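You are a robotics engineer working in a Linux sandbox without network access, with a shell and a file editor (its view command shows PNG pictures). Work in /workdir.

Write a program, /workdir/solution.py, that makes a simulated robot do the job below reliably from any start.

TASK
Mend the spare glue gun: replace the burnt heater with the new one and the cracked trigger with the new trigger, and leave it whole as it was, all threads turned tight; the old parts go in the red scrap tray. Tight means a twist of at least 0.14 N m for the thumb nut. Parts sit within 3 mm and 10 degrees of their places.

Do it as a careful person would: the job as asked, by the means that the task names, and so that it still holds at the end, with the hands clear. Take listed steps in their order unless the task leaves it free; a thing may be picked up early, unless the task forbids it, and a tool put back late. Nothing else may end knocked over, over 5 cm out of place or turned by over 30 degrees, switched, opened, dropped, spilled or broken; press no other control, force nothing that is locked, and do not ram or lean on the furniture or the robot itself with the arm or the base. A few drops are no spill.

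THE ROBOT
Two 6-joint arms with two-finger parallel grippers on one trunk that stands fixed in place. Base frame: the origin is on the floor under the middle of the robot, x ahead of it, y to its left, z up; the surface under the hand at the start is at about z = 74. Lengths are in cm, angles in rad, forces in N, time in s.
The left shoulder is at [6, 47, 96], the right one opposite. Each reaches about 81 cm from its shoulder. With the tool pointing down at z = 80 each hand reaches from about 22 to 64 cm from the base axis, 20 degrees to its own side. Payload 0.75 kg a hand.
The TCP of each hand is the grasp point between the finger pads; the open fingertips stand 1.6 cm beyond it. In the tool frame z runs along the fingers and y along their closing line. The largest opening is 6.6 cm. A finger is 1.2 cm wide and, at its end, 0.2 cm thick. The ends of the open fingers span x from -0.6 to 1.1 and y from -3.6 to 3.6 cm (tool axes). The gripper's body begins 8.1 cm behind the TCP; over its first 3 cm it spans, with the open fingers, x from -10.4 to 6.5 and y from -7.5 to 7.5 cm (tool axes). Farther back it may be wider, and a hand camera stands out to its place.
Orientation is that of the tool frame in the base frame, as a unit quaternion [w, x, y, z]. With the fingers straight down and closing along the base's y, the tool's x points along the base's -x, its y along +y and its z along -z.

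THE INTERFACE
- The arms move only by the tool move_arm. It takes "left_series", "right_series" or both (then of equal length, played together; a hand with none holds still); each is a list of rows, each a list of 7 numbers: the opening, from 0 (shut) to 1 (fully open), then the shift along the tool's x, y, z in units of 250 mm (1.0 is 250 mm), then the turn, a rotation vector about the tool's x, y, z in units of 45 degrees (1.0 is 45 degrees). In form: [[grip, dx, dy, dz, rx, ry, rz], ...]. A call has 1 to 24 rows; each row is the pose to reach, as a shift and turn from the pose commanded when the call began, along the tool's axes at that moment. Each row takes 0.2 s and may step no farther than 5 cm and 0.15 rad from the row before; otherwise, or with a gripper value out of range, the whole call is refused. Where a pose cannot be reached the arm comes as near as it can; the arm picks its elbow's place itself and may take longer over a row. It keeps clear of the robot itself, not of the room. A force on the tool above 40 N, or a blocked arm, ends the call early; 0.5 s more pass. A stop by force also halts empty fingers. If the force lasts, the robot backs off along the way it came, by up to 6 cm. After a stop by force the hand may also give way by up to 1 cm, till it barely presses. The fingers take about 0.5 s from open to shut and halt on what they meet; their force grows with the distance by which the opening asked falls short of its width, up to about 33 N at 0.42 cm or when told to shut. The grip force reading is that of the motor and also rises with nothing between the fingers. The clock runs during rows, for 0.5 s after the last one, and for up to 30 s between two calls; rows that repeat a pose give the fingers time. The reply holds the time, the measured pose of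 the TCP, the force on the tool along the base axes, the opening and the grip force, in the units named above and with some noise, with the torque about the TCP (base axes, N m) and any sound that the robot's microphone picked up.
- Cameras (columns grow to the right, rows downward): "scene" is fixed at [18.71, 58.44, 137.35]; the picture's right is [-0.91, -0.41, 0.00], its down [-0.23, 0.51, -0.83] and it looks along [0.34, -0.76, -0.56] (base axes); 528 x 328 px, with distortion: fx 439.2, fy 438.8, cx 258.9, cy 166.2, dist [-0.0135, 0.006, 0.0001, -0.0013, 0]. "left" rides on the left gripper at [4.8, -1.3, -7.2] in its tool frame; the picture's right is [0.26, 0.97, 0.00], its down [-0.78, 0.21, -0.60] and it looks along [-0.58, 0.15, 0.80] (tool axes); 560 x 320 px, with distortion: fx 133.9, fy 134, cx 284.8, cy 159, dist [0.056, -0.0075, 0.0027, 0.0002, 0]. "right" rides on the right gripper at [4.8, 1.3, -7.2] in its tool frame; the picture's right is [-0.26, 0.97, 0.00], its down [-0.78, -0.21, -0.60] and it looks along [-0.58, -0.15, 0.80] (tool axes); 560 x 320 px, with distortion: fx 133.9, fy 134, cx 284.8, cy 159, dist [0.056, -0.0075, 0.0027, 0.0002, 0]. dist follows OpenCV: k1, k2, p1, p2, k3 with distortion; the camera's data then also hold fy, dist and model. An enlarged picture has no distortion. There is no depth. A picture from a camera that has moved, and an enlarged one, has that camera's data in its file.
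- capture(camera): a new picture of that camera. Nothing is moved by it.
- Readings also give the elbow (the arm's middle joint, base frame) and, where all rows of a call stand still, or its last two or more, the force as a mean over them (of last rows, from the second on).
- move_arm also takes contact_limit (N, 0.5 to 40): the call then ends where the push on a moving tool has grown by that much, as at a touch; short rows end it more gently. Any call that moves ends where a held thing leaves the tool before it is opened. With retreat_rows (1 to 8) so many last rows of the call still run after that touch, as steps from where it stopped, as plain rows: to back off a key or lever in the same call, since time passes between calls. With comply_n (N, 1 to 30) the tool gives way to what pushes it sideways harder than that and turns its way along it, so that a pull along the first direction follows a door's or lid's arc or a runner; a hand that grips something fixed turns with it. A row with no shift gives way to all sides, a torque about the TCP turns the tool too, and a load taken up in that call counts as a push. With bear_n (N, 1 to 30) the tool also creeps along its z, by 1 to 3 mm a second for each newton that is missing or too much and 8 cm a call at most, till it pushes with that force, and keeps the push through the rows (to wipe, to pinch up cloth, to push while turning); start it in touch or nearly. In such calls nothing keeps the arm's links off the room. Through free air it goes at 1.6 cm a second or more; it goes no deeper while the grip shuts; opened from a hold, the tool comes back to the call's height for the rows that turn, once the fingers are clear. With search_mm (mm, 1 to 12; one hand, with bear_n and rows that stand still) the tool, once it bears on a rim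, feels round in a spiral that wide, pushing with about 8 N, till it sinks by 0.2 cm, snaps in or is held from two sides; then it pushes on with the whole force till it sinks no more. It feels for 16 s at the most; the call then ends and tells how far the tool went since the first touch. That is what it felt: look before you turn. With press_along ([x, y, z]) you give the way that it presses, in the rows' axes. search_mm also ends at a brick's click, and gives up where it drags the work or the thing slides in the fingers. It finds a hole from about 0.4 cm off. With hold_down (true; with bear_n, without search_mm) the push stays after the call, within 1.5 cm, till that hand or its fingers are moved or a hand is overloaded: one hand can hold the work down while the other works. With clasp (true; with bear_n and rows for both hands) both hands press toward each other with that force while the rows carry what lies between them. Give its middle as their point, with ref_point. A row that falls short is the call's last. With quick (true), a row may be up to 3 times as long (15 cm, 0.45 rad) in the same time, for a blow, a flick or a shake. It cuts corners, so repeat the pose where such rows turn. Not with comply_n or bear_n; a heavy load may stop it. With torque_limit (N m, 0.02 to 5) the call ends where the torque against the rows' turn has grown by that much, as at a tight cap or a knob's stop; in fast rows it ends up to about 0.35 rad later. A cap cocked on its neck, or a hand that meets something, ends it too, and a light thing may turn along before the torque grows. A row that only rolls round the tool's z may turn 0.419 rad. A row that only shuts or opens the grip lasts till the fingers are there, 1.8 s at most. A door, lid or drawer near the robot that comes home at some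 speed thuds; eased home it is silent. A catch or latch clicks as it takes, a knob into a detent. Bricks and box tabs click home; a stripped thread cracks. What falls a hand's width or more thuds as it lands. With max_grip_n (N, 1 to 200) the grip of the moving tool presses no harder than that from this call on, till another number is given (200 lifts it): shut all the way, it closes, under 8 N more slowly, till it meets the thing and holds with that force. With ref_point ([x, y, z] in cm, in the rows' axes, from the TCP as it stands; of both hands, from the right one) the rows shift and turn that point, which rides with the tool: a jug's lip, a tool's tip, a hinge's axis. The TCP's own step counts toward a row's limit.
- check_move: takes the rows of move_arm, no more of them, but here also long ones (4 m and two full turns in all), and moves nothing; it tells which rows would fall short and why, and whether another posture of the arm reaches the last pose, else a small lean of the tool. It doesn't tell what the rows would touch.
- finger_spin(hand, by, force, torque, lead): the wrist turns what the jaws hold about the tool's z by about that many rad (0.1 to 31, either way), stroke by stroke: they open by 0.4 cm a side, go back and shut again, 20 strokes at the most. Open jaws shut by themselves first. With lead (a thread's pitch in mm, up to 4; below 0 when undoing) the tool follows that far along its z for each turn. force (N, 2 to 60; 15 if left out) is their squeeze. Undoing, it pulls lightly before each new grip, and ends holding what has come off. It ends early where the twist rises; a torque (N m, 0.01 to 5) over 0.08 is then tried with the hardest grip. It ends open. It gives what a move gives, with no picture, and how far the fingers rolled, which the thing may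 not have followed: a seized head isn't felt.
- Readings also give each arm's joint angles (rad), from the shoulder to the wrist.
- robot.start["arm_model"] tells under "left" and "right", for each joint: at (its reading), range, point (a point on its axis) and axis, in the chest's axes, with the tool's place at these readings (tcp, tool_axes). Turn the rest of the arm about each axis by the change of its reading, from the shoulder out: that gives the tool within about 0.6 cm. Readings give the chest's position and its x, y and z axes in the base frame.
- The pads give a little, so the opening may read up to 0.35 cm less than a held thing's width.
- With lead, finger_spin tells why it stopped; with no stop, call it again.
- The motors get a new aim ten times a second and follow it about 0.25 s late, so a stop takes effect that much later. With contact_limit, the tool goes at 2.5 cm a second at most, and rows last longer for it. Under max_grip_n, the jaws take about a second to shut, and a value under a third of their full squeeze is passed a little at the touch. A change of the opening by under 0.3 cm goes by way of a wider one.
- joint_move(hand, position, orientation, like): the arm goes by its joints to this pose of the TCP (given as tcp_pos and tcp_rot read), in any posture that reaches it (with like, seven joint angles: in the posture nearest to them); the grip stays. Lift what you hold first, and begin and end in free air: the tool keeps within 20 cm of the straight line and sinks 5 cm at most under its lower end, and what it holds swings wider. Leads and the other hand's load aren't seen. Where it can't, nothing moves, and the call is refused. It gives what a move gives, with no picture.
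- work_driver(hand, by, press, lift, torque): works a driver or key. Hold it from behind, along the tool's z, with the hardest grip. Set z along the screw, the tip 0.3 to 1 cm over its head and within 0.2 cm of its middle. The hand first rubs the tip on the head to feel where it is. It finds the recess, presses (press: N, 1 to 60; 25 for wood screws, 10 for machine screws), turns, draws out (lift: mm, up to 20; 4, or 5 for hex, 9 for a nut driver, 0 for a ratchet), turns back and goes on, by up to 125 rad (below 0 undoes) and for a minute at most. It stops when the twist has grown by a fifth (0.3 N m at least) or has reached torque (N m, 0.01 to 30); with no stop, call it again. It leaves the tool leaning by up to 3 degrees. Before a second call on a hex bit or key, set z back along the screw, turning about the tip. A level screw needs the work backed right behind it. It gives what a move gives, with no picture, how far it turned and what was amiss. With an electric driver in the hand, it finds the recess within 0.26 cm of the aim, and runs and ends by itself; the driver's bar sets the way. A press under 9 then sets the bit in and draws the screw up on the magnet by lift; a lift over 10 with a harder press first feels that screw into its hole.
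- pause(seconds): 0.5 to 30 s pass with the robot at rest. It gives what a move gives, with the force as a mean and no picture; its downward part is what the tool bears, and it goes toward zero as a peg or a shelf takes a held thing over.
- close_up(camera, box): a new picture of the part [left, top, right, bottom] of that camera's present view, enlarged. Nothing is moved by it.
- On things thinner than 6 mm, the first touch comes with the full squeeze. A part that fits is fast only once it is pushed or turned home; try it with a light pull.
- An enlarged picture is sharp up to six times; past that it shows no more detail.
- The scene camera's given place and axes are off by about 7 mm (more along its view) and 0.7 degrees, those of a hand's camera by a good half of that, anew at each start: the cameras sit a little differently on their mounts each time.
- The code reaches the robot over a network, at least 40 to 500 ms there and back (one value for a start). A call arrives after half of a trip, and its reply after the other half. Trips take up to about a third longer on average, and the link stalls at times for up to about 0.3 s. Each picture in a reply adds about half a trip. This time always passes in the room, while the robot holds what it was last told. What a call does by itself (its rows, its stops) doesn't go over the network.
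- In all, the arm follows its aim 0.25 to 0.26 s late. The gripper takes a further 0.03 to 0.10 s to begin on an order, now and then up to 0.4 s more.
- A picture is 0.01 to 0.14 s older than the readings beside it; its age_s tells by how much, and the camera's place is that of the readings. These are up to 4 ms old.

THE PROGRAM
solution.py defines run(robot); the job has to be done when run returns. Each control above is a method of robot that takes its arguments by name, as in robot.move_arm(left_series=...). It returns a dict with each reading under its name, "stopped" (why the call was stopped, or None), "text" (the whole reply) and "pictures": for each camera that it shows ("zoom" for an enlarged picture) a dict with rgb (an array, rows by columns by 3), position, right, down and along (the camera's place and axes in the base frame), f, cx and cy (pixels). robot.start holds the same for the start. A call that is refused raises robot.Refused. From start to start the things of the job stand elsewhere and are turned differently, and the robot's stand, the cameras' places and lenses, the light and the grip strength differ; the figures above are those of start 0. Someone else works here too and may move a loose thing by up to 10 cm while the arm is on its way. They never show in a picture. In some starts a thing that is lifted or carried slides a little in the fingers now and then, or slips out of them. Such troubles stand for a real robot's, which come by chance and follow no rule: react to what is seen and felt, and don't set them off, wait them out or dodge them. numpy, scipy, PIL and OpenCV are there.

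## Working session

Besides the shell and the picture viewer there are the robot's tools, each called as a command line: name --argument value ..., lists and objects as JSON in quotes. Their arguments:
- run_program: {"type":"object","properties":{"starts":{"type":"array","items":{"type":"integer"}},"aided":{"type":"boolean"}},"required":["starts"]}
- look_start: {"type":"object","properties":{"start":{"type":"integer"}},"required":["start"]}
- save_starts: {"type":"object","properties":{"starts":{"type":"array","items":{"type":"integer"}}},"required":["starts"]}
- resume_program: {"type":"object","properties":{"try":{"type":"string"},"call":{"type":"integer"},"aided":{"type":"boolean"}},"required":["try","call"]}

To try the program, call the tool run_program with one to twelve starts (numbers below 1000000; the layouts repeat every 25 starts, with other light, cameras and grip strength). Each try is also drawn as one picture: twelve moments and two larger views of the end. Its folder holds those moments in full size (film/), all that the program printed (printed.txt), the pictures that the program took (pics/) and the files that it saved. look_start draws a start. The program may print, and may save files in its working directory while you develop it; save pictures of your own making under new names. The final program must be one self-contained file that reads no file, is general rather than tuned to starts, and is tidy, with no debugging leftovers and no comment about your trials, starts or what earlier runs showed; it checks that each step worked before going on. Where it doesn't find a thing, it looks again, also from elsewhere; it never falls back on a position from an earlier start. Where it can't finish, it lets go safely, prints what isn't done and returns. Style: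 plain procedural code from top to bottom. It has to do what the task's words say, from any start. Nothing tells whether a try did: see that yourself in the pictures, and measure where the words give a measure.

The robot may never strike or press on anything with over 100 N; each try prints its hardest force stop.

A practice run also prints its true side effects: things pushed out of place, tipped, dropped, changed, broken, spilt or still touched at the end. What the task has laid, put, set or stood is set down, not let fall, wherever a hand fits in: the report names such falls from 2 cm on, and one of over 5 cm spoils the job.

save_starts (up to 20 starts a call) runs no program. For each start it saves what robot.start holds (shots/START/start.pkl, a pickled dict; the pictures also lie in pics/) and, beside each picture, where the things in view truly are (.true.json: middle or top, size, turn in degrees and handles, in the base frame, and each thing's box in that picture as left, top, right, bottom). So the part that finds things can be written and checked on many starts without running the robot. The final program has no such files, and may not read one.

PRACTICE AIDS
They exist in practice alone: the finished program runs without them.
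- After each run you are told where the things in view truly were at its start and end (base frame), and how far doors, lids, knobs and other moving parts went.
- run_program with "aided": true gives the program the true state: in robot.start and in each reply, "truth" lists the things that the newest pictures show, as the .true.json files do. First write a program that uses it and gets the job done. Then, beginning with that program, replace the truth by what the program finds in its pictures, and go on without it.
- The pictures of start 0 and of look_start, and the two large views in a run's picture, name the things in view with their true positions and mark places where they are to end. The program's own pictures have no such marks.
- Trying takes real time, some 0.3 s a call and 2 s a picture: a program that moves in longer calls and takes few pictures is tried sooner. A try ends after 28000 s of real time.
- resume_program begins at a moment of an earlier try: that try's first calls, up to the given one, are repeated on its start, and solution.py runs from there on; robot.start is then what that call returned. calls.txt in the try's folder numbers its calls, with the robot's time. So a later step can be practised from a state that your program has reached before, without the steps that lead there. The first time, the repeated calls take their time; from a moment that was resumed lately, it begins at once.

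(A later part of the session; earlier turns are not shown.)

```bash
cd /workdir; cat src/d_arm.py; cat src/h_job.py
```

```text
# ---------------------------------------------------------------- arms

JOINTS = [0, 1, 3, 4, 5, 6]
FULL_OPENING = 6.64
DOWN = np.diag([-1.0, 1.0, -1.0])
# Friction: by how much each joint's aim must lead it (rad) to turn it down and up its range, and the least turn worth asking for.
LEAD = np.array([[-0.0027, -0.042, -0.012, -0.003, -0.0055, -0.004], [0.0027, -0.0075, 0.001, 0.003, 0.002, 0.004]])
LEAST_TURN = np.array([0.0005, 0.001, 0.0025, 0.0015, 0.0015, 0.004])
# The upward force that a hand reads when it has come down on something.
TOUCH = 4.5


class Trouble(Exception):
    """A step that could not be done."""


class Setback(Exception):
    """A try that went wrong and may be repeated."""


def square(axes):
    u, _, v = np.linalg.svd(np.array(axes, float).T)
    return u @ v


def new_hand(robot, name):
    """All that is known of one hand. Its joints and its pose are the readings, corrected by what the pictures show."""
    model, chest = robot.start["arm_model"][name], pose(robot.start["chest position"], square(robot.start["chest axes"]))
    hand = {"robot": robot, "name": name, "side": 1 if name == "left" else -1, "drift": np.zeros(6), "grip": 1.0, "sent grip": 1.0,
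            "zero": np.array(model["at"])[JOINTS], "range": np.array(model["range"])[JOINTS],
            "axes": unit(np.array(model["axis"])[JOINTS]) @ chest[:3, :3].T, "points": apply(chest, np.array(model["point"])[JOINTS]),
            "home": chest @ pose(model["tcp"], square(model["tool_axes"])), "way": np.zeros(6),
            "offsets": np.zeros(6), "base": np.eye(4), "trued": False, "resting": False, "holds": None}
    note(hand, robot.start)
    hand["aim"] = hand["read"]
    hand["lens"] = robot.start["pictures"][name]
    hand["mount"] = inv(hand["read"]) @ pose(hand["lens"]["position"], square([hand["lens"][axis] for axis in ("right", "down", "along")]))
    return hand


def locate(hand, read):
    q = inverse(hand, hand["base"] @ read, hand["angles"])
    hand["read"], hand["joints"] = read, (hand["angles"] if q is None else q) + hand["offsets"]
    hand["at"] = forward(hand, hand["joints"])[0]


def note(hand, reply):
    name = hand["name"]
    w, x, y, z = reply[name + "_tcp_rot"]
    hand["angles"] = np.array(reply[name + "_joint angles"])[JOINTS]
    hand["opening"], hand["push"] = reply[name + "_opening"], reply[name + "_contact_force"][2]
    locate(hand, pose(reply[name + "_tcp_pos"], Rotation.from_quat([x, y, z, w]).as_matrix()))
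    if reply["stopped"]:
        hand["aim"] = hand["read"]
    thing = hand["holds"]
    if thing:
        thing["pose"] = hand["at"] @ thing["held"]
        if hand["opening"] < 0.55 * thing["width"] or "left the tool" in (reply["stopped"] or ""):
            hand["holds"], thing["lost"] = None, True
            raise Setback("the %s slipped out of the fingers" % thing["name"])
    return reply


def forward(hand, q):
    """The tool's pose at these joint angles, and its rates of change with them."""
    M, lines = hand["base"], []
    for axis, point, turn in zip(hand["axes"], hand["points"], q - hand["zero"]):
        lines.append((M[:3, :3] @ axis, M[:3, :3] @ point + M[:3, 3]))
        M = M @ about(point, rot(axis * turn))
    M = M @ hand["home"]
    axes, points = np.array(lines).transpose(1, 0, 2)
    return M, np.c_[np.cross(axes, M[:3, 3] - points), axes].T


def ways(turns, share=1.0):
    return np.sign(turns) * (np.abs(turns) > share * LEAST_TURN)


def lead(hand, way):
    return hand["drift"] + LEAD.mean(0) + way * (LEAD[1] - LEAD[0]) / 2


def aim_for(hand, q, way):
    """The pose to command so that the joints, turning these ways (-1, 0 or 1), come to rest at q."""
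    return inv(hand["base"]) @ forward(hand, q - hand["offsets"] + lead(hand, way))[0]


def inverse(hand, target, q):
    """The joint angles near q that reach a pose, or None."""
    for _ in range(25):
        M, J = forward(hand, q)
        miss = np.r_[target[:3, 3] - M[:3, 3], rotvec(target[:3, :3] @ M[:3, :3].T)]
        if np.abs(miss).max() < 1e-4:
            return q
        step = np.linalg.lstsq(J, miss, rcond=None)[0]
        q = q + step * min(1.0, 0.6 / np.abs(step).max())
        q[2] = max(q[2], 0.25)
    return None


def turn_between(a, b, axis):
    """The turn about an axis that takes a toward b."""
    across = axis[[1, 2, 0]] * a[[2, 0, 1]] - axis[[2, 0, 1]] * a[[1, 2, 0]]
    return np.arctan2(across @ b, a @ b - (a @ axis) * (b @ axis))


def posture(hand, target):
    """The usual joint angles (elbow up, forearm unrolled) for a pose, or None where it is out of reach."""
    axes, (shoulder, elbow, wrist) = hand["axes"], hand["points"][[1, 2, 4]]
    change = inv(hand["base"]) @ target @ inv(hand["home"])
    upper, fore, reach = elbow - shoulder, wrist - elbow, apply(change, wrist) - shoulder
    bend = (reach @ reach - upper @ upper - fore @ fore) / (2 * norm(upper) * norm(fore))
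    if abs(bend) > 0.98:
        return None
    turns = np.zeros(6)
    turns[0] = turn_between(upper + fore, reach, axes[0])
    bent = turn_between(upper, fore, axes[2])
    turns[2] = np.sign(bent) * np.arccos(bend) - bent
    swing, bending = rot(axes[0] * turns[0]), rot(axes[2] * turns[2])
    turns[1] = turn_between(upper + bending @ fore, swing.T @ reach, axes[1])
    rest = (swing @ rot(axes[1] * turns[1]) @ bending).T @ change[:3, :3]
    bent = turn_between(axes[3], axes[5], axes[4])
    turns[4] = np.sign(bent) * np.arccos(np.clip(axes[3] @ rest @ axes[5], -1, 1)) - bent
    bending = rot(axes[4] * turns[4])
    turns[3] = turn_between(bending @ axes[5], rest @ axes[5], axes[3])
    turns[5] = turn_between(axes[4], (rot(axes[3] * turns[3]) @ bending).T @ rest @ axes[4], axes[5])
    return (hand["zero"] + turns + np.pi) % (2 * np.pi) - np.pi


def margin(hand, target):
    """How far (rad) the joints are from the ends of their useful ranges at a pose; below 0 if out of reach."""
    q = posture(hand, target)
    if q is None:
        return -1.0
    (low, high), q = hand["range"].T, q - hand["offsets"]
    return min((high - q).min() - 0.05, (q - low).min() - 0.05, (q[2] - 0.45) / 2, (q[4] - 0.3) / 2, 1.3 - abs(q[3]))


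def between(A, B, share):
    return pose(A[:3, 3] + share * (B[:3, 3] - A[:3, 3]), A[:3, :3] @ rot(share * rotvec(inv(A) @ B)))


def at_ease(hand):
    """The aim with which friction holds every joint where it is."""
    return aim_for(hand, hand["joints"], np.zeros(6))


def play(hand, aims, **options):
    """Sends a list of aims, one a row; a new opening comes first, with the arm at ease. Returns the last reply."""
    goals = [(hand["grip"], aim) for aim in aims]
    if hand["grip"] != hand["sent grip"] or not aims:
        goals = [(hand["sent grip"], at_ease(hand)), (hand["grip"], at_ease(hand))] + goals
    last, steps, hand["sent grip"] = hand["aim"], [], hand["grip"]
    for grip, aim in goals:
        D = inv(last) @ aim
        only_rolls = norm(D[:3, 3]) + norm(D[:2, 2]) < 1e-6
        count = int(max(norm(D[:3, 3]) / 4.8, norm(rotvec(D)) / (0.41 if only_rolls else 0.145))) + 1
        steps += [(grip, between(last, aim, (k + 1) / count)) for k in range(count)]
        last = aim
    for first in range(0, len(steps), 24):
        shifts = [(grip, inv(hand["aim"]) @ aim) for grip, aim in steps[first:first + 24]]
        rows = [[float(v) for v in (grip, *D[:3, 3] / 25, *rotvec(D) / (np.pi / 4))] for grip, D in shifts]
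        hand["aim"] = steps[first:first + 24][-1][1]
        reply = note(hand, hand["robot"].move_arm(**{hand["name"] + "_series": rows}, **options))
        if reply["stopped"]:
            break
    return reply


def follow(hand, poses, bearing_down=False, **options):
    """Moves the tool through poses, each joint's aim leading it by its friction. Bearing down, the shoulder never lifts."""
    path = [hand["joints"]]
    for M in poses:
        path.append(inverse(hand, M, path[-1]))
        if path[-1] is None:
            raise Setback("a place is out of the %s hand's reach" % hand["name"])
    aims = []
    for before, q in zip(path, path[1:]):
        way = ways(q - before, 1 / len(poses))
        way[1] = max(way[1], 0.5) if bearing_down else way[1]
        if not aims and way[1] != hand["way"][1]:
            aims.append(aim_for(hand, before, 0.8 * way))
        aims.append(aim_for(hand, q, way))
    reply = play(hand, aims + aims[-1:], **options)
    hand["way"] = way
    return reply


def move(hand, target, step=3.0, **options):
    """Moves the tool in a straight line to a pose."""
    D = inv(hand["at"]) @ target
    count = int(max(norm(D[:3, 3]) / step, norm(rotvec(D)) / 0.13)) + 1
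    return follow(hand, [between(hand["at"], target, (k + 1) / count) for k in range(count)], **options)


def learn(hand, before, aimed):
    """Corrects the leads by those that the joints show after a move through free air."""
    shown, way = aimed - hand["joints"], ways(hand["joints"] - before, 1.5)
    expected = np.where(way != 0, lead(hand, way), np.clip(shown, lead(hand, -1), lead(hand, 1)))
    hand["drift"] = np.clip(hand["drift"] + 0.5 * np.clip(shown - expected, -0.016, 0.016), -0.03, 0.03)


def aim_joints(hand, q, way, free):
    before, aimed, aim = hand["joints"], q + lead(hand, way), aim_for(hand, q, way)
    x, y, z, w = Rotation.from_matrix(aim[:3, :3]).as_quat()
    like = np.insert(aimed - hand["offsets"], 2, 0)
    hand["way"] = way
    try:
        reply = hand["robot"].joint_move(hand=hand["name"], position=aim[:3, 3].tolist(), orientation=[w, x, y, z], like=like.tolist())
    except hand["robot"].Refused:
        return play(hand, [aim, aim])
    hand["aim"] = aim
    note(hand, reply)
    if free and not reply["stopped"] and hand["push"] < TOUCH:
        learn(hand, before, aimed)
    return reply


def miss_of(hand, target):
    """How far the fingertips are beside, and above, where they would be with the tool at a pose."""
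    miss = apply(hand["at"], (0, 0, TIP)) - apply(target, (0, 0, TIP))
    return norm(miss[:2]), miss[2]


def check_arrival(hand, target, limit):
    """Where the hand has stayed far beside its goal, stops it from pushing on."""
    if miss_of(hand, target)[0] > limit:
        aim_joints(hand, hand["joints"], np.zeros(6), False)
        raise Setback("the %s hand didn't get where it was sent" % hand["name"])


def glide(hand, target, free=True, straight=False):
    """A short, exact move. A straight one first takes up the shoulder's friction; a free one teaches the leads."""
    goal = inverse(hand, target, hand["joints"])
    if goal is None:
        raise Setback("a place is out of the %s hand's reach" % hand["name"])
    way = ways(goal - hand["joints"])
    if straight and way[1] and way[1] != hand["way"][1]:
        aim_joints(hand, hand["joints"], 0.7 * way * (np.arange(6) == 1), False)
    reply = aim_joints(hand, goal, way, free)
    check_arrival(hand, target, 1.8)
    return reply


def settle(hand, target, beside, above, tries):
    """Glides until the readings show a pose within these limits. Returns whether they do."""
    for attempt in range(tries + 1):
        miss = miss_of(hand, target)
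        if miss[0] < beside and abs(miss[1]) < above and norm(rotvec(inv(hand["at"]) @ target)) < 0.012 + 0.1 * beside:
            return True
        if attempt == tries or (attempt and hand["push"] > 2 * TOUCH):
            return False
        glide(hand, target)


def lowest(hand, M):
    """The height of the lowest point of the fingertips and of what they hold, with the tool at M."""
    tips = level(rect(-0.2, 0.9, -hand["opening"] / 2, hand["opening"] / 2), TIP)
    points = np.vstack([tips, apply(hand["holds"]["held"], hand["holds"]["dots"])]) if hand["holds"] else tips
    return apply(M, points)[:, 2].min()


def at_height(hand, M, height):
    """The pose M, raised if need be so that nothing of the hand or its load is below a height."""
    return raised(M, max(0.0, height - lowest(hand, M)))


def travel(hand, target):
    """Goes to a pose through free air, the joints turning evenly and the lowest point rising or sinking evenly."""
    goal = posture(hand, target)
    goal = None if goal is None else inverse(hand, target, goal)
    if goal is None:
        raise Setback("a place is out of the %s hand's reach" % hand["name"])
    start, aims, hand["drift"] = hand["joints"].copy(), [], 0.5 * hand["drift"]
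    heights = lowest(hand, hand["at"]), lowest(hand, target)
    roll = np.degrees(goal[5] - start[5] - goal[0] + start[0])
    if abs(roll) > 30 and abs(start[5] + np.radians(roll)) < 3.0 and tilt_of(hand["at"]) > (178 if hand["holds"] else 168):
        count = int(abs(roll) / 23) + 1
        sense = np.sign(hand["axes"][5] @ hand["home"][:3, 2])
        aims = [at_ease(hand) @ flat(yaw=sense * roll * (k + 1) / count) for k in range(count)]
        start[5] += np.radians(roll)
    D = inv(forward(hand, start)[0]) @ target
    count = int(max(norm(D[:3, 3]) / 4.0, norm(rotvec(D)) / 0.125, abs(goal[5] - start[5]) / 0.3)) + 1
    before = start
    for share in np.arange(1, count + 1) / count:
        q = start + (goal - start) * share
        M = forward(hand, q)[0]
        even = inverse(hand, raised(M, heights[0] + share * (heights[1] - heights[0]) - lowest(hand, M)), q)
        q = q if even is None else even
        way, before = ways(q - before, 1 / count), q
        aims.append(aim_for(hand, q, way))
    reply = play(hand, aims + aims[-1:])
    hand["way"] = way
    if reply["stopped"]:
        raise Setback("the %s hand was stopped on its way" % hand["name"])
    check_arrival(hand, target, 3.5)


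def ask_opening(hand, width):
    """The fingers go to this opening before the next move."""
    hand["grip"] = float(np.clip(width / FULL_OPENING, 0, 1))
    if hand["grip"] != hand["sent grip"]:
        hand["way"] = np.zeros(6)


def set_opening(hand, width, **options):
    ask_opening(hand, width)
    return play(hand, [], **options)


def tool_down(yaw, lean=0.0, toward=0.0):
    """The tool's axes, pointing down with the camera on the side opposite to yaw, and leaning in a direction (degrees)."""
    a = np.radians(toward)
    return rot(np.radians(lean) * np.array([np.sin(a), -np.cos(a), 0])) @ rot([0, 0, np.radians(yaw)]) @ DOWN


def distance(hand, point):
    return norm(np.asarray(point)[:2] - hand["points"][1, :2])


def bearing(hand, point):
    d = np.asarray(point)[:2] - hand["points"][1, :2]
    return np.degrees(np.arctan2(d[1], d[0]))


# ---------------------------------------------------------------- hand cameras

def finger_triangles(opening):
    return np.vstack([moved(FINGER_BULK, pose((0, s * opening / 2, 0), np.diag([1, s, 1.0])))["tris"] for s in (1, -1)])


def placed(hand, pic):
    """Adds to a picture of a hand camera where the tool, the camera and the fingers are."""
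    pic["tool"], pic["pose"] = hand["at"], hand["at"] @ hand["mount"]
    pic["fingers"] = apply(inv(hand["mount"]), finger_triangles(hand["opening"]))
    return pic


def close_view(hand, points):
    """An enlarged picture that just holds these points."""
    height, width = hand["lens"]["rgb"].shape[:2]
    uv = pixels(hand["lens"], apply(inv(hand["at"] @ hand["mount"]), points))
    low, high = np.clip(uv.min(0), 0, (width, height)), np.clip(uv.max(0), 0, (width, height))
    half = np.array([width, height]) / 2 * np.clip(((high - low) / (width, height)).max(), 1 / 6, 0.7)
    middle = np.clip((low + high) / 2, half, (width, height) - half)
    box = [int(round(v)) for v in (*(middle - half), *(middle + half))]
    return placed(hand, hand["robot"].close_up(camera=hand["name"], box=box)["pictures"]["zoom"])


def around(point, radius):
    return np.asarray(point) + radius * np.vstack([np.eye(3), -np.eye(3)])


def find_mount(hand):
    """Finds where the camera truly sits, from the open fingers in its picture."""
    pair = join(*[moved(FINGER, pose((0, s * hand["opening"] / 2, 0), np.diag([1, s, 1.0]))) for s in (1, -1)])
    pic = close_view(hand, apply(hand["at"], [(x, y, z) for x in (-1.5, 1.5) for y in (-4.6, 4.6) for z in (0, 2.4)]))
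    pic["fingers"] = pic["fingers"][:0]
    tries = [fit([pic], pair, pic["tool"] @ pose((0, 0, z)), (0.6, 0.6, 0.6, 0.3, 0.3, 0.3), span=1.2, reach=16) for z in (-0.3, 0.4, 1.1)]
    tool, score = max(tries, key=lambda t: t[1])
    if score > 0.55:
        hand["mount"] = inv(tool) @ pic["pose"]
    return score > 0.55


def true_up(hand, views, guess, height):
    """Finds the joints' offsets and the camera's place from views (joint angles, pose in the camera's axes) of a level thing near a height.

    Returns the thing's pose and how far the views still disagree (cm)."""
    def misses(x):
        thing, mount = inv(flat(*x[12:])), nudged(np.eye(4), x[6:12]) @ hand["mount"]
        gaps = [thing @ forward(hand, q + x[:6])[0] @ mount @ seen for q, seen in views]
        gaps = [np.r_[D[:3, 3] / 0.04, rotvec(D) / 0.003] for D in gaps]
        return np.r_[np.concatenate(gaps), x[:6] / [0.002, 0.05, 0.05, 0.05, 0.05, 0.05], x[6:12] / [0.05, 0.03, 0.15, 0.005, 0.005, 0.005],
                     (x[14] - height) / 0.15]

    result = least_squares(misses, np.r_[np.zeros(12), guess[:3, 3], yaw_of(guess)], x_scale="jac", loss="soft_l1", f_scale=2.0)
    hand["offsets"] = hand["offsets"] + result.x[:6]
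    hand["mount"] = nudged(np.eye(4), result.x[6:12]) @ hand["mount"]
    locate(hand, hand["read"])
    return flat(*result.x[12:]), 0.04 * np.sqrt(np.mean(result.fun[:6 * len(views)] ** 2))
# ---------------------------------------------------------------- the job

def new_job(robot):
    job = {"hands": [new_hand(robot, "left"), new_hand(robot, "right")], "things": [], "overviews": {}, "blocked": [],
           "floor": BENCH + BOARD, "squeeze": 15}
    job["gun"] = new_thing(job, "glue gun", "body")
    return job


def seats_for(job, thing, seat):
    return [(0, job["gun"], seat @ flat(yaw=turn)) for turn in thing["turns"]]


def park(job, thing):
    near = apply(job["gun"]["pose"], (-4, -12, 0) if thing["kind"] == "cover" else (10, 2, 0))
    bring(job, thing, lambda: on_board(job, thing, near))


def scrap(job, thing, tray):
    def places():
        if tray["lost"]:
            find(job, tray)
        inside = free_places(job, thing, tray, TRAY_ROOM, 0.7, thing["pose"][:3, 3], 0.7)
        return sorted([(cost * 0.2 - 0.6 * norm(middle_of(thing, seat)[:2]), anchor, seat) for cost, anchor, seat in inside], key=lambda place: place[0])

    bring(job, thing, places)


def link_seat(job, trigger, feeder):
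    """The link's pose in the gun, with its eyes on the pins of the trigger and the feeder as they stand."""
    a, b = apply(inv(job["gun"]["pose"]), [apply(trigger["pose"], (*TRIGGER_PIN, 1.8)), apply(feeder["pose"], (0, 0, 1.8))])
    return flat(*(a + b)[:2] / 2, SEATS["link"][2, 3], np.degrees(np.arctan2(*(b - a)[1::-1])))


def free_hands(job):
    """Opens and lifts the hands that are at work and hold nothing."""
    for hand in job["hands"]:
        if not hand["resting"] and hand["holds"] is None:
            if hand["sent grip"] == 0:
                open_up(hand, job, max(hand["opening"], 1.0))
            rise(hand, job)


def repeat(step, job, *things):
    """Does a step, beginning it anew after a setback."""
    for _ in range(TRIES):
        try:
            return step(job, *things)
        except Setback as setback:
            print("Again:", setback)
            last = setback
            free_hands(job)
    raise Trouble(str(last))


def put_in(job, thing):
    bring(job, thing, lambda: seats_for(job, thing, SEATS[thing["kind"]]))


def take_off(job, nut):
    if on_stud(job, nut):
        undo(job, nut)
    park(job, nut)


def put_link(job, link, trigger, feeder):
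    for hand in job["hands"]:
        if not hand["resting"] and hand["holds"] is None:
            see_thing(hand, job, feeder)
    bring(job, link, lambda: seats_for(job, link, link_seat(job, trigger, feeder)))


def stand_back(job):
    """Sets down what a hand still holds and takes both hands out of the way."""
    for hand in job["hands"]:
        if hand["holds"]:
            try:
                park(job, hand["holds"])
            except Trouble:
                if hand["holds"]:
                    move(hand, raised(hand["at"], job["floor"] - lowest(hand, hand["at"])), contact_limit=6)
                    hand["holds"] = None
    free_hands(job)
    for hand in job["hands"]:
        rest(hand, job)


def steps_for(job):
    """The things of the job, and what is to be done with them once the gun is found."""
    gun = job["gun"]
    cover, link, feeder = [new_thing(job, name, name, gun) for name in ("cover", "link", "feeder")]
    old_heater = new_thing(job, "burnt heater", "heater", gun, colour="dark", spot=(-0.5, 0, 1.6), area=13)
    old_trigger = new_thing(job, "cracked trigger", "trigger", gun, colour=None)
    nuts = [new_thing(job, name, "nut", gun, flat(*stud, NUT_TIGHT), stud=stud, height=NUT_TIGHT, left=THREAD)
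            for name, stud in zip(("upper nut", "lower nut"), STUDS)]
    tray, heater, trigger = new_thing(job, "scrap tray", "tray"), new_thing(job, "new heater", "heater"), new_thing(job, "new trigger", "trigger")
    return [*[("find", find, thing) for thing in (tray, heater, trigger)],
            *[("take off", take_off, nut) for nut in nuts],
            ("take off", park, cover), ("take off", park, link),
            ("scrap", scrap, old_heater, tray), ("scrap", scrap, old_trigger, tray),
            ("put in", put_in, heater), ("put in", put_in, trigger),
            ("put back", put_link, link, trigger, feeder), ("put back", put_in, cover),
            *[("do up", do_up, nut) for nut in nuts]]


def run(robot):
    job = new_job(robot)
    steps = [("find", find, job["gun"]), ("mend", None, job["gun"])]
    try:
        repeat(find, job, job["gun"])
        steps = steps_for(job)
        while steps:
            repeat(steps[0][1], job, *steps[0][2:])
            steps.pop(0)
            dev_step(job, steps)  # DEV
    except (Trouble, Setback, robot.Refused) as trouble:
        print("Stopped: %s." % trouble)
    try:
        stand_back(job)
    except (Trouble, Setback, robot.Refused) as trouble:
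        print("The hands aren't clear: %s." % trouble)
    print("Not done: " + ", ".join("%s the %s" % (verb, thing["name"]) for verb, _, thing, *_ in steps) if steps else "The glue gun is mended.")
```

```bash
cd /workdir; cat runs/042_start240/printed.txt; ls runs/042_start240; wc -l runs/042_start240/calls.txt; cat src/c_shapes.py; cat tools/dev.py
```

```text
Again: the link has shifted in the fingers
Again: the fingers don't get round the link
Again: the fingers don't get round the link
Again: the fingers don't get round the link
Again: the fingers don't get round the link
Again: the fingers don't get round the link
Again: the fingers don't get round the link
Again: the fingers don't get round the link
Again: the fingers don't get round the link
Again: the fingers don't get round the link
Again: the fingers don't get round the link
Stopped: the link didn't get to its place.
Not done: put back the link, put back the cover, do up the upper nut, do up the lower nut
calls.txt
film
film.png
pics
printed.txt
solution.py
621 runs/042_start240/calls.txt
# ---------------------------------------------------------------- the things' shapes (cm)
# The gun's own axes: x toward its rear, y toward its top, z up from the board.

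TIP = 1.6
PAD = 0.34
FINGER = loft(level([(-2.16, 0.55), (1.93, 0.55), (1.98, 2.51), (-2.16, 2.51)], -4.0), level(rect(-0.155, 0.835, 0, 0.18), TIP), skip=(0,))
FINGER_BULK = join(loft(level([(-2.26, 0.48), (2.02, 0.48), (2.07, 2.6), (-2.26, 2.6)], -4.0), level(rect(-0.21, 0.89, -0.05, 0.24), TIP + 0.05)),
                   moved(lathe([(0.85, 0.5), (0.85, 2.6)], 2.44, 4.75, n=12), pose(R=rot([-np.pi / 2, 0, 0]))))

OUTLINE = np.array([(-7.99, 4.06), (-5.96, 2.85), (-1.92, 2.85), (-0.94, 1.13), (2.1, 1.12), (3.64, -6.47), (4.46, -7.17), (7.44, -6.77),
                    (7.96, -5.85), (6.1, 2.8), (6.85, 2.85), (7.25, 3.55), (7.25, 6.3), (6.44, 7.08), (-5.96, 7.05), (-7.99, 5.83)])
STUDS = np.array([(0.75, 6.15), (5.45, -4.45)])
STUD = lathe([(0.25, 1.3), (0.25, 3.65), (0.17, 3.8)], n=16, skip=(0, 1))
BODY = join(prism(OUTLINE, 0, 0.3, skip=(1,)), wall(OUTLINE[:4], 0.31, 1.3), wall(np.vstack([(1.72, 1.13), OUTLINE[4:]]), 0.31, 1.3),
            *[join(lathe([(0.5, 0.3), (0.5, 1.3)], *stud, n=16, skip=(0,)), moved(STUD, pose((*stud, 0)))) for stud in STUDS])
COVER = join(prism(OUTLINE, 0, 1.6, skip=(0,)), mark(rect(-5.8, -0.93, 4.04, 5.9), 1.61), *[mark(ring(0.32, *stud), 1.61) for stud in STUDS])
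NUT = join(lathe([(0.99, 0.23), (0.978, 1.14)], n=32), mark(ring(0.906, n=32), 1.18), mark(ring(0.285), 1.15),
           bulk(lathe([(0.5, 0), (0.5, 0.23)], n=8)))
GUN = join(BODY, moved(COVER, pose((0, 0, 1.3))), *[moved(NUT, pose((*stud, 2.92))) for stud in STUDS])
FEEDER = prism(rect(-1.345, 1.345, -0.9, 0.9), 0, 1.32, skip=(0,))
LINK = join(prism(np.vstack([arc(0.65, 1.6, 0, -125, 125, 17), arc(0.65, -1.6, 0, 55, 305, 17)]), 0, 0.7),
            mark(ring(0.29, 1.6), 0.7), mark(ring(0.29, -1.6), 0.7))
TRIGGER_PIN = (1.72, 0.29)
TRIGGER = join(prism(np.vstack([arc(0.86, 0, 0, 42, 338, 22), arc(0.45, *TRIGGER_PIN, -80, 100, 9)]), 0, 1.32), mark(ring(0.334), 1.32),
               prism([(0.795, -0.79), (-0.8, -0.8), (-1.29, -5.06), (-0.88, -5.43), (-0.02, -5.13)], 0, 1.23),
               lathe([(0.21, 1.32), (0.21, 1.77), (0.14, 2.0)], *TRIGGER_PIN, n=12, skip=(0, 1)))
HEATER_AXIS = pose((0, 0, 1.01), rot([0, np.pi / 2, 0]))
HEATER = join(prism(rect(-1.88, 1.88, -0.972, 0.972), 0.04, 1.98), moved(lathe([(0.7, 1.88), (0.7, 3.555)], skip=(0,)), HEATER_AXIS),
              moved(lathe([(0.155, -5.83), (0.5, -4.6), (0.5, -1.88)], skip=(1, 2)), HEATER_AXIS))
TRAY_RIM = np.vstack([(6.5, 0.02), arc(1, 5.5, 5.25, 0, 90, 4), arc(1, -5.5, 5.25, 90, 180, 4), arc(1, -5.5, -5.25, 180, 270, 4),
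                      arc(1, 5.5, -5.25, 270, 360, 4), (6.5, 0)])
TRAY = join(wall(TRAY_RIM, 0.24, 2.5), bulk(prism(rect(-6, 6, -5.7, 5.7), 0, 0.4)))

# The bench's height and the board's, and the board's middle and half its size in the gun's axes.
BENCH, BOARD = 74.0, 1.2
BOARD_MIDDLE, BOARD_HALF = np.array([-0.8, -2.75, 0]), np.array([37.0, 16.0])

# Flat room to put things down: its middle and half its size, in the gun's and in the tray's axes.
BOARD_ROOM = (BOARD_MIDDLE, BOARD_HALF - 1.5)
TRAY_ROOM = ((0, 0, 0.4), (5.4, 5.1))

# How well a shape has to fit a picture, as a rule and where its edges are faint.
SEEN, FAINT = 0.45, 0.33

# A kind of thing. colour and spot: what to look for, and where on it. turns, rolls: those about its z and x that leave it alike.
# grip: where the fingertips' middle goes, with the headings that the tool may take there and the width between the pads.
# spares: other grips, for a thing that lies too close to something. entry: how far it has to be lifted to come clear of its seat.
KINDS = {
    "body": {"shape": BODY, "colour": "green", "spot": (1.7, 2.2, 2.9), "area": 100},
    "feeder": {"shape": FEEDER},
    "tray": {"shape": TRAY, "colour": "red", "spot": (0, 0, 1.5), "area": 160, "turns": (0, 180)},
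    "cover": {"shape": COVER, "colour": "green", "spot": (1.7, 2.2, 1.6), "area": 90,
              "grip": (4.4, -0.5, 0.7), "headings": (101.5, -78.5), "width": 4.3, "entry": 2.55},
    "nut": {"shape": NUT, "colour": "brass", "spot": (0, 0, 0.9), "area": 3.5, "turns": range(0, 360, 30), "rolls": (0, 180),
            "grip": (0, 0, 0.35), "headings": range(0, 360, 30), "width": 2.0, "entry": 0.45, "seen": FAINT,
            "spares": [{"headings": (yaw, yaw + 180)} for yaw in (0, 90, 45, 135)]},
    "link": {"shape": LINK, "colour": "dark", "spot": (0, 0, 0.6), "area": 5, "turns": (0, 180), "rolls": (0, 180),
             "grip": (0, 0, 0.13), "headings": (0, 180), "width": 1.1, "entry": 0.55, "spares": [{"headings": (90, 270), "width": 4.5}]},
    "heater": {"shape": HEATER, "colour": "red", "spot": (2.7, 0, 1.2), "area": 2.4, "rolls": (0, 90, 180, 270),
               "grip": (-0.1, 0, 1.17), "headings": (0, 180), "width": 2.0, "entry": 1.0, "spares": [{"grip": (-0.1, 0, 1.5)}]},
    "trigger": {"shape": TRIGGER, "colour": "orange", "spot": (0, -1.8, 1.1), "area": 10,
                "grip": (-0.25, -2.3, 0.5), "headings": (-99, 81), "width": 1.42, "entry": 1.5,
                "spares": [{"grip": (1.7, 0.29, 0.6), "headings": (9.5, 189.5), "width": 0.95}]},
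}

# Where the parts sit in the gun.
NUT_TIGHT, NUT_FREE = 2.92, 3.42
SEATS = {"cover": flat(z=1.3), "feeder": flat(4.2, 4.95, 0.33), "link": flat(3.2, 3.75, 1.82, 49), "heater": flat(-4.01, 4.96, 0.3),
         "trigger": flat(0.44, 2.25, 0.35)}
"""development harness: loads the sources, counts calls, logs pictures"""
import sys,pickle,glob,json,time,os
sys.path.insert(0,'/workdir/tools')
exec(open('/workdir/tools/ba.py').read())
for _f in sorted(glob.glob('/workdir/src/[c-y]_*.py')): exec(compile(open(_f).read(),_f,'exec'))
PICS=[]
_placed=placed
def placed(hand,pic):
    pic=_placed(hand,pic); pic['hand']=hand['name']; pic['opening']=hand['opening']; pic['n']=getattr(hand['robot'],'n',0); PICS.append(dict(pic)); return pic
def dump(state=None):
    pickle.dump([{k:v for k,v in p.items() if k not in('tones','hues') and not isinstance(k,tuple)} for p in PICS],open('pics.pkl','wb'))
    if state is not None: pickle.dump(strip(state),open('state.pkl','wb'))
def strip(s):
    if isinstance(s,dict): return {k:strip(v) for k,v in s.items() if k not in('robot','tones')}
    if isinstance(s,(list,tuple)): return type(s)(strip(v) for v in s)
    return s
def brief(r):
    return ' | '.join(l for l in r['text'].split('\n') if not l.startswith(('left_','right_','chest')) and 'joints allow' not in l)
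def ps(M): return f"{M[:3,3].round(2)} rv{np.degrees(rotvec(M)).round(1)}"
def lastrun(k=-1): return sorted(glob.glob('/workdir/runs/*'),key=lambda d:int(os.path.basename(d).split('_')[0]))[k]
def show(pic,items,scale=1,**kw):
    V=inv(pic['pose']); return draw(pic,[(s,V@M) for s,M in items],scale,[pic['fingers']],**kw)
class Proxy:
    def __init__(s,robot,base=0,loud=False): s._r=robot; s.n=base; s.start=robot.start; s.Refused=robot.Refused; s.loud=loud; s.clock=0; s.last=None
    def __getattr__(s,k):
        f=getattr(s._r,k)
        def g(**kw):
            s.n+=1
            t=time.time(); c=s.clock; r=f(**kw); s.clock=r.get('clock',s.clock); s.last=r
            open('times.txt','a').write(f'{s.n} {k} sim {s.clock-c:.1f} real {time.time()-t:.1f} at {time.time()%10000:.0f} open {r.get("right_opening")}\n')
            if 'clock' in r:
                b=brief(r)
                b=' | '.join(x for x in b.split(' | ') if 'stops so far' not in x)
                if '|' in b or r['stopped']: print(f'   [{s.n}]',k,b,'STOP:' if r['stopped'] else '',r['stopped'] or '')
            return r
        return g
def ckpt(robot,name,state):
    pickle.dump(strip(state),open(f'ck_{name}.pkl','wb')); print(f'## checkpoint {name} at call {robot.n}, t={robot.clock}')
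def restore(robot,run,name):
    st=pickle.load(open(glob.glob(f'/workdir/runs/{run}*/ck_{name}.pkl')[0],'rb'))
    for h in st['H'].values(): h.update(robot=robot,drift=np.zeros(6),push=0,way=np.zeros(6),resting=False,holds=None)
    return st
def job_clock(job): return getattr(job['hands'][0]['robot'],'clock',0)
def dv(job,thing): return ps(inv(job['gun']['pose'])@thing['pose'])
def truth_of(robot,names=None):
    T=[t for t in robot.last.get('truth',[]) if 'centre' in t]
    return ' '.join(f"{t['name'][-9:]}{t['centre']}/{t['yaw']:.0f}"+(f"/t{t['tilt']}" if t['tilt'] else '') for t in T if (names is None or any(n in t['name'] for n in names)) and 'board' not in t['name'] and 'leaflet' not in t['name'])
def save(robot,name,job):
    hs=job['hands']; rb=hs[0]['robot']; ov=job['overviews']; job['overviews']={}
    for h in hs: h['robot']=None
    pickle.dump(job,open(f'ck_{name}.pkl','wb'))
    for h in hs: h['robot']=rb
    job['overviews']=ov
    print(f'## checkpoint {name} at call {robot.n}, t={robot.clock}')
def load(robot,run,name):
    job=pickle.load(open(glob.glob(f'/workdir/runs/{run}*/ck_{name}.pkl')[0],'rb'))
    for h in job['hands']: h['robot']=robot; h.setdefault('drift',np.zeros(6)); h.setdefault('push',0)
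    for t in job['things']: t.update(KINDS[t['kind']],**({'colour':t['colour']} if 'colour' in t else {}))
    for t in job['things']:
        t.setdefault('seen',SEEN); t.setdefault('cramped',0)
        if t['kind']=='nut': t.setdefault('height',NUT_TIGHT if t['left']==THREAD else NUT_FREE)
    return job
def named(job,name): return [t for t in job['things'] if t['name']==name][0]
LOG=[]
_note=note
def note(hand,reply):
    if 'aim' not in hand: return _note(hand,reply)
    before=hand['joints']-hand['offsets']; aim=hand['aim']
    try: return _note(hand,reply)
    finally:
        q=hand['joints']-hand['offsets']; qa=inverse(hand,hand['base']@aim,q); n=hand['name']
        LOG.append(dict(n=getattr(hand['robot'],'n',0),hand=n,before=before,q=q,aim=qa,way=np.array(hand['way']),drift=hand['drift'].copy(),holds=hand['holds'] and hand['holds']['name'],who=sys._getframe(1).f_code.co_name,
          force=reply[n+'_contact_force'],moment=reply[n+'_moment'],at=hand['at'],opening=hand['opening'],grip=reply[n+'_gripper_force'],clock=reply['clock']))
_dump=dump
def dump(state=None):
    _dump(state); pickle.dump(LOG,open('log.pkl','wb'))

def dev_step(job,steps):
    rb=job['hands'][0]['robot']; k=len(steps)
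    job['steps']=[(v,f.__name__,*t) for v,f,*t in steps]
    save(rb,f'{k:02d}',job); del job['steps']
    print('   next:',steps[0][0] if steps else '',steps[0][2]['name'] if steps else '',truth_of(rb))
_run=run
def full(robot):
    robot=Proxy(robot,0)
    try: _run(robot)
    finally: dump()
def resume(robot,run,name,call,count=99):
    robot=Proxy(robot,call); job=load(robot,run,name)
    steps=[(v,globals()[f],*t) for v,f,*t in job.pop('steps')]
    for h in job['hands']:
        note(h,robot.start)
        if not h['resting']: glide(h,raised(h['at'],0.3))
    try:
        while steps and count:
            repeat(steps[0][1],job,*steps[0][2:]); steps.pop(0); dev_step(job,steps); count-=1
    except (Trouble,Setback) as e: print('TROUBLE',e)
    finally: dump()
def test_flat(robot):
    robot=Proxy(robot,0)
    try:
        job=new_job(robot); repeat(find,job,job['gun']); steps=steps_for(job)
        for k in range(3): repeat(steps[0][1],job,*steps[0][2:]); steps.pop(0); dev_step(job,steps)
        for t in job['things']:
            if t['name'].startswith('new') and tilt_of(t['pose'])>ASKEW:
                lay_flat(job,t); find(job,t); print('after',ps(t['pose']),tilt_of(t['pose']))
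                if tilt_of(t['pose'])>ASKEW: lay_flat(job,t); find(job,t); print('after',ps(t['pose']),tilt_of(t['pose']))
    except (Trouble,Setback) as e: print('TROUBLE',e)
    finally: dump()
```

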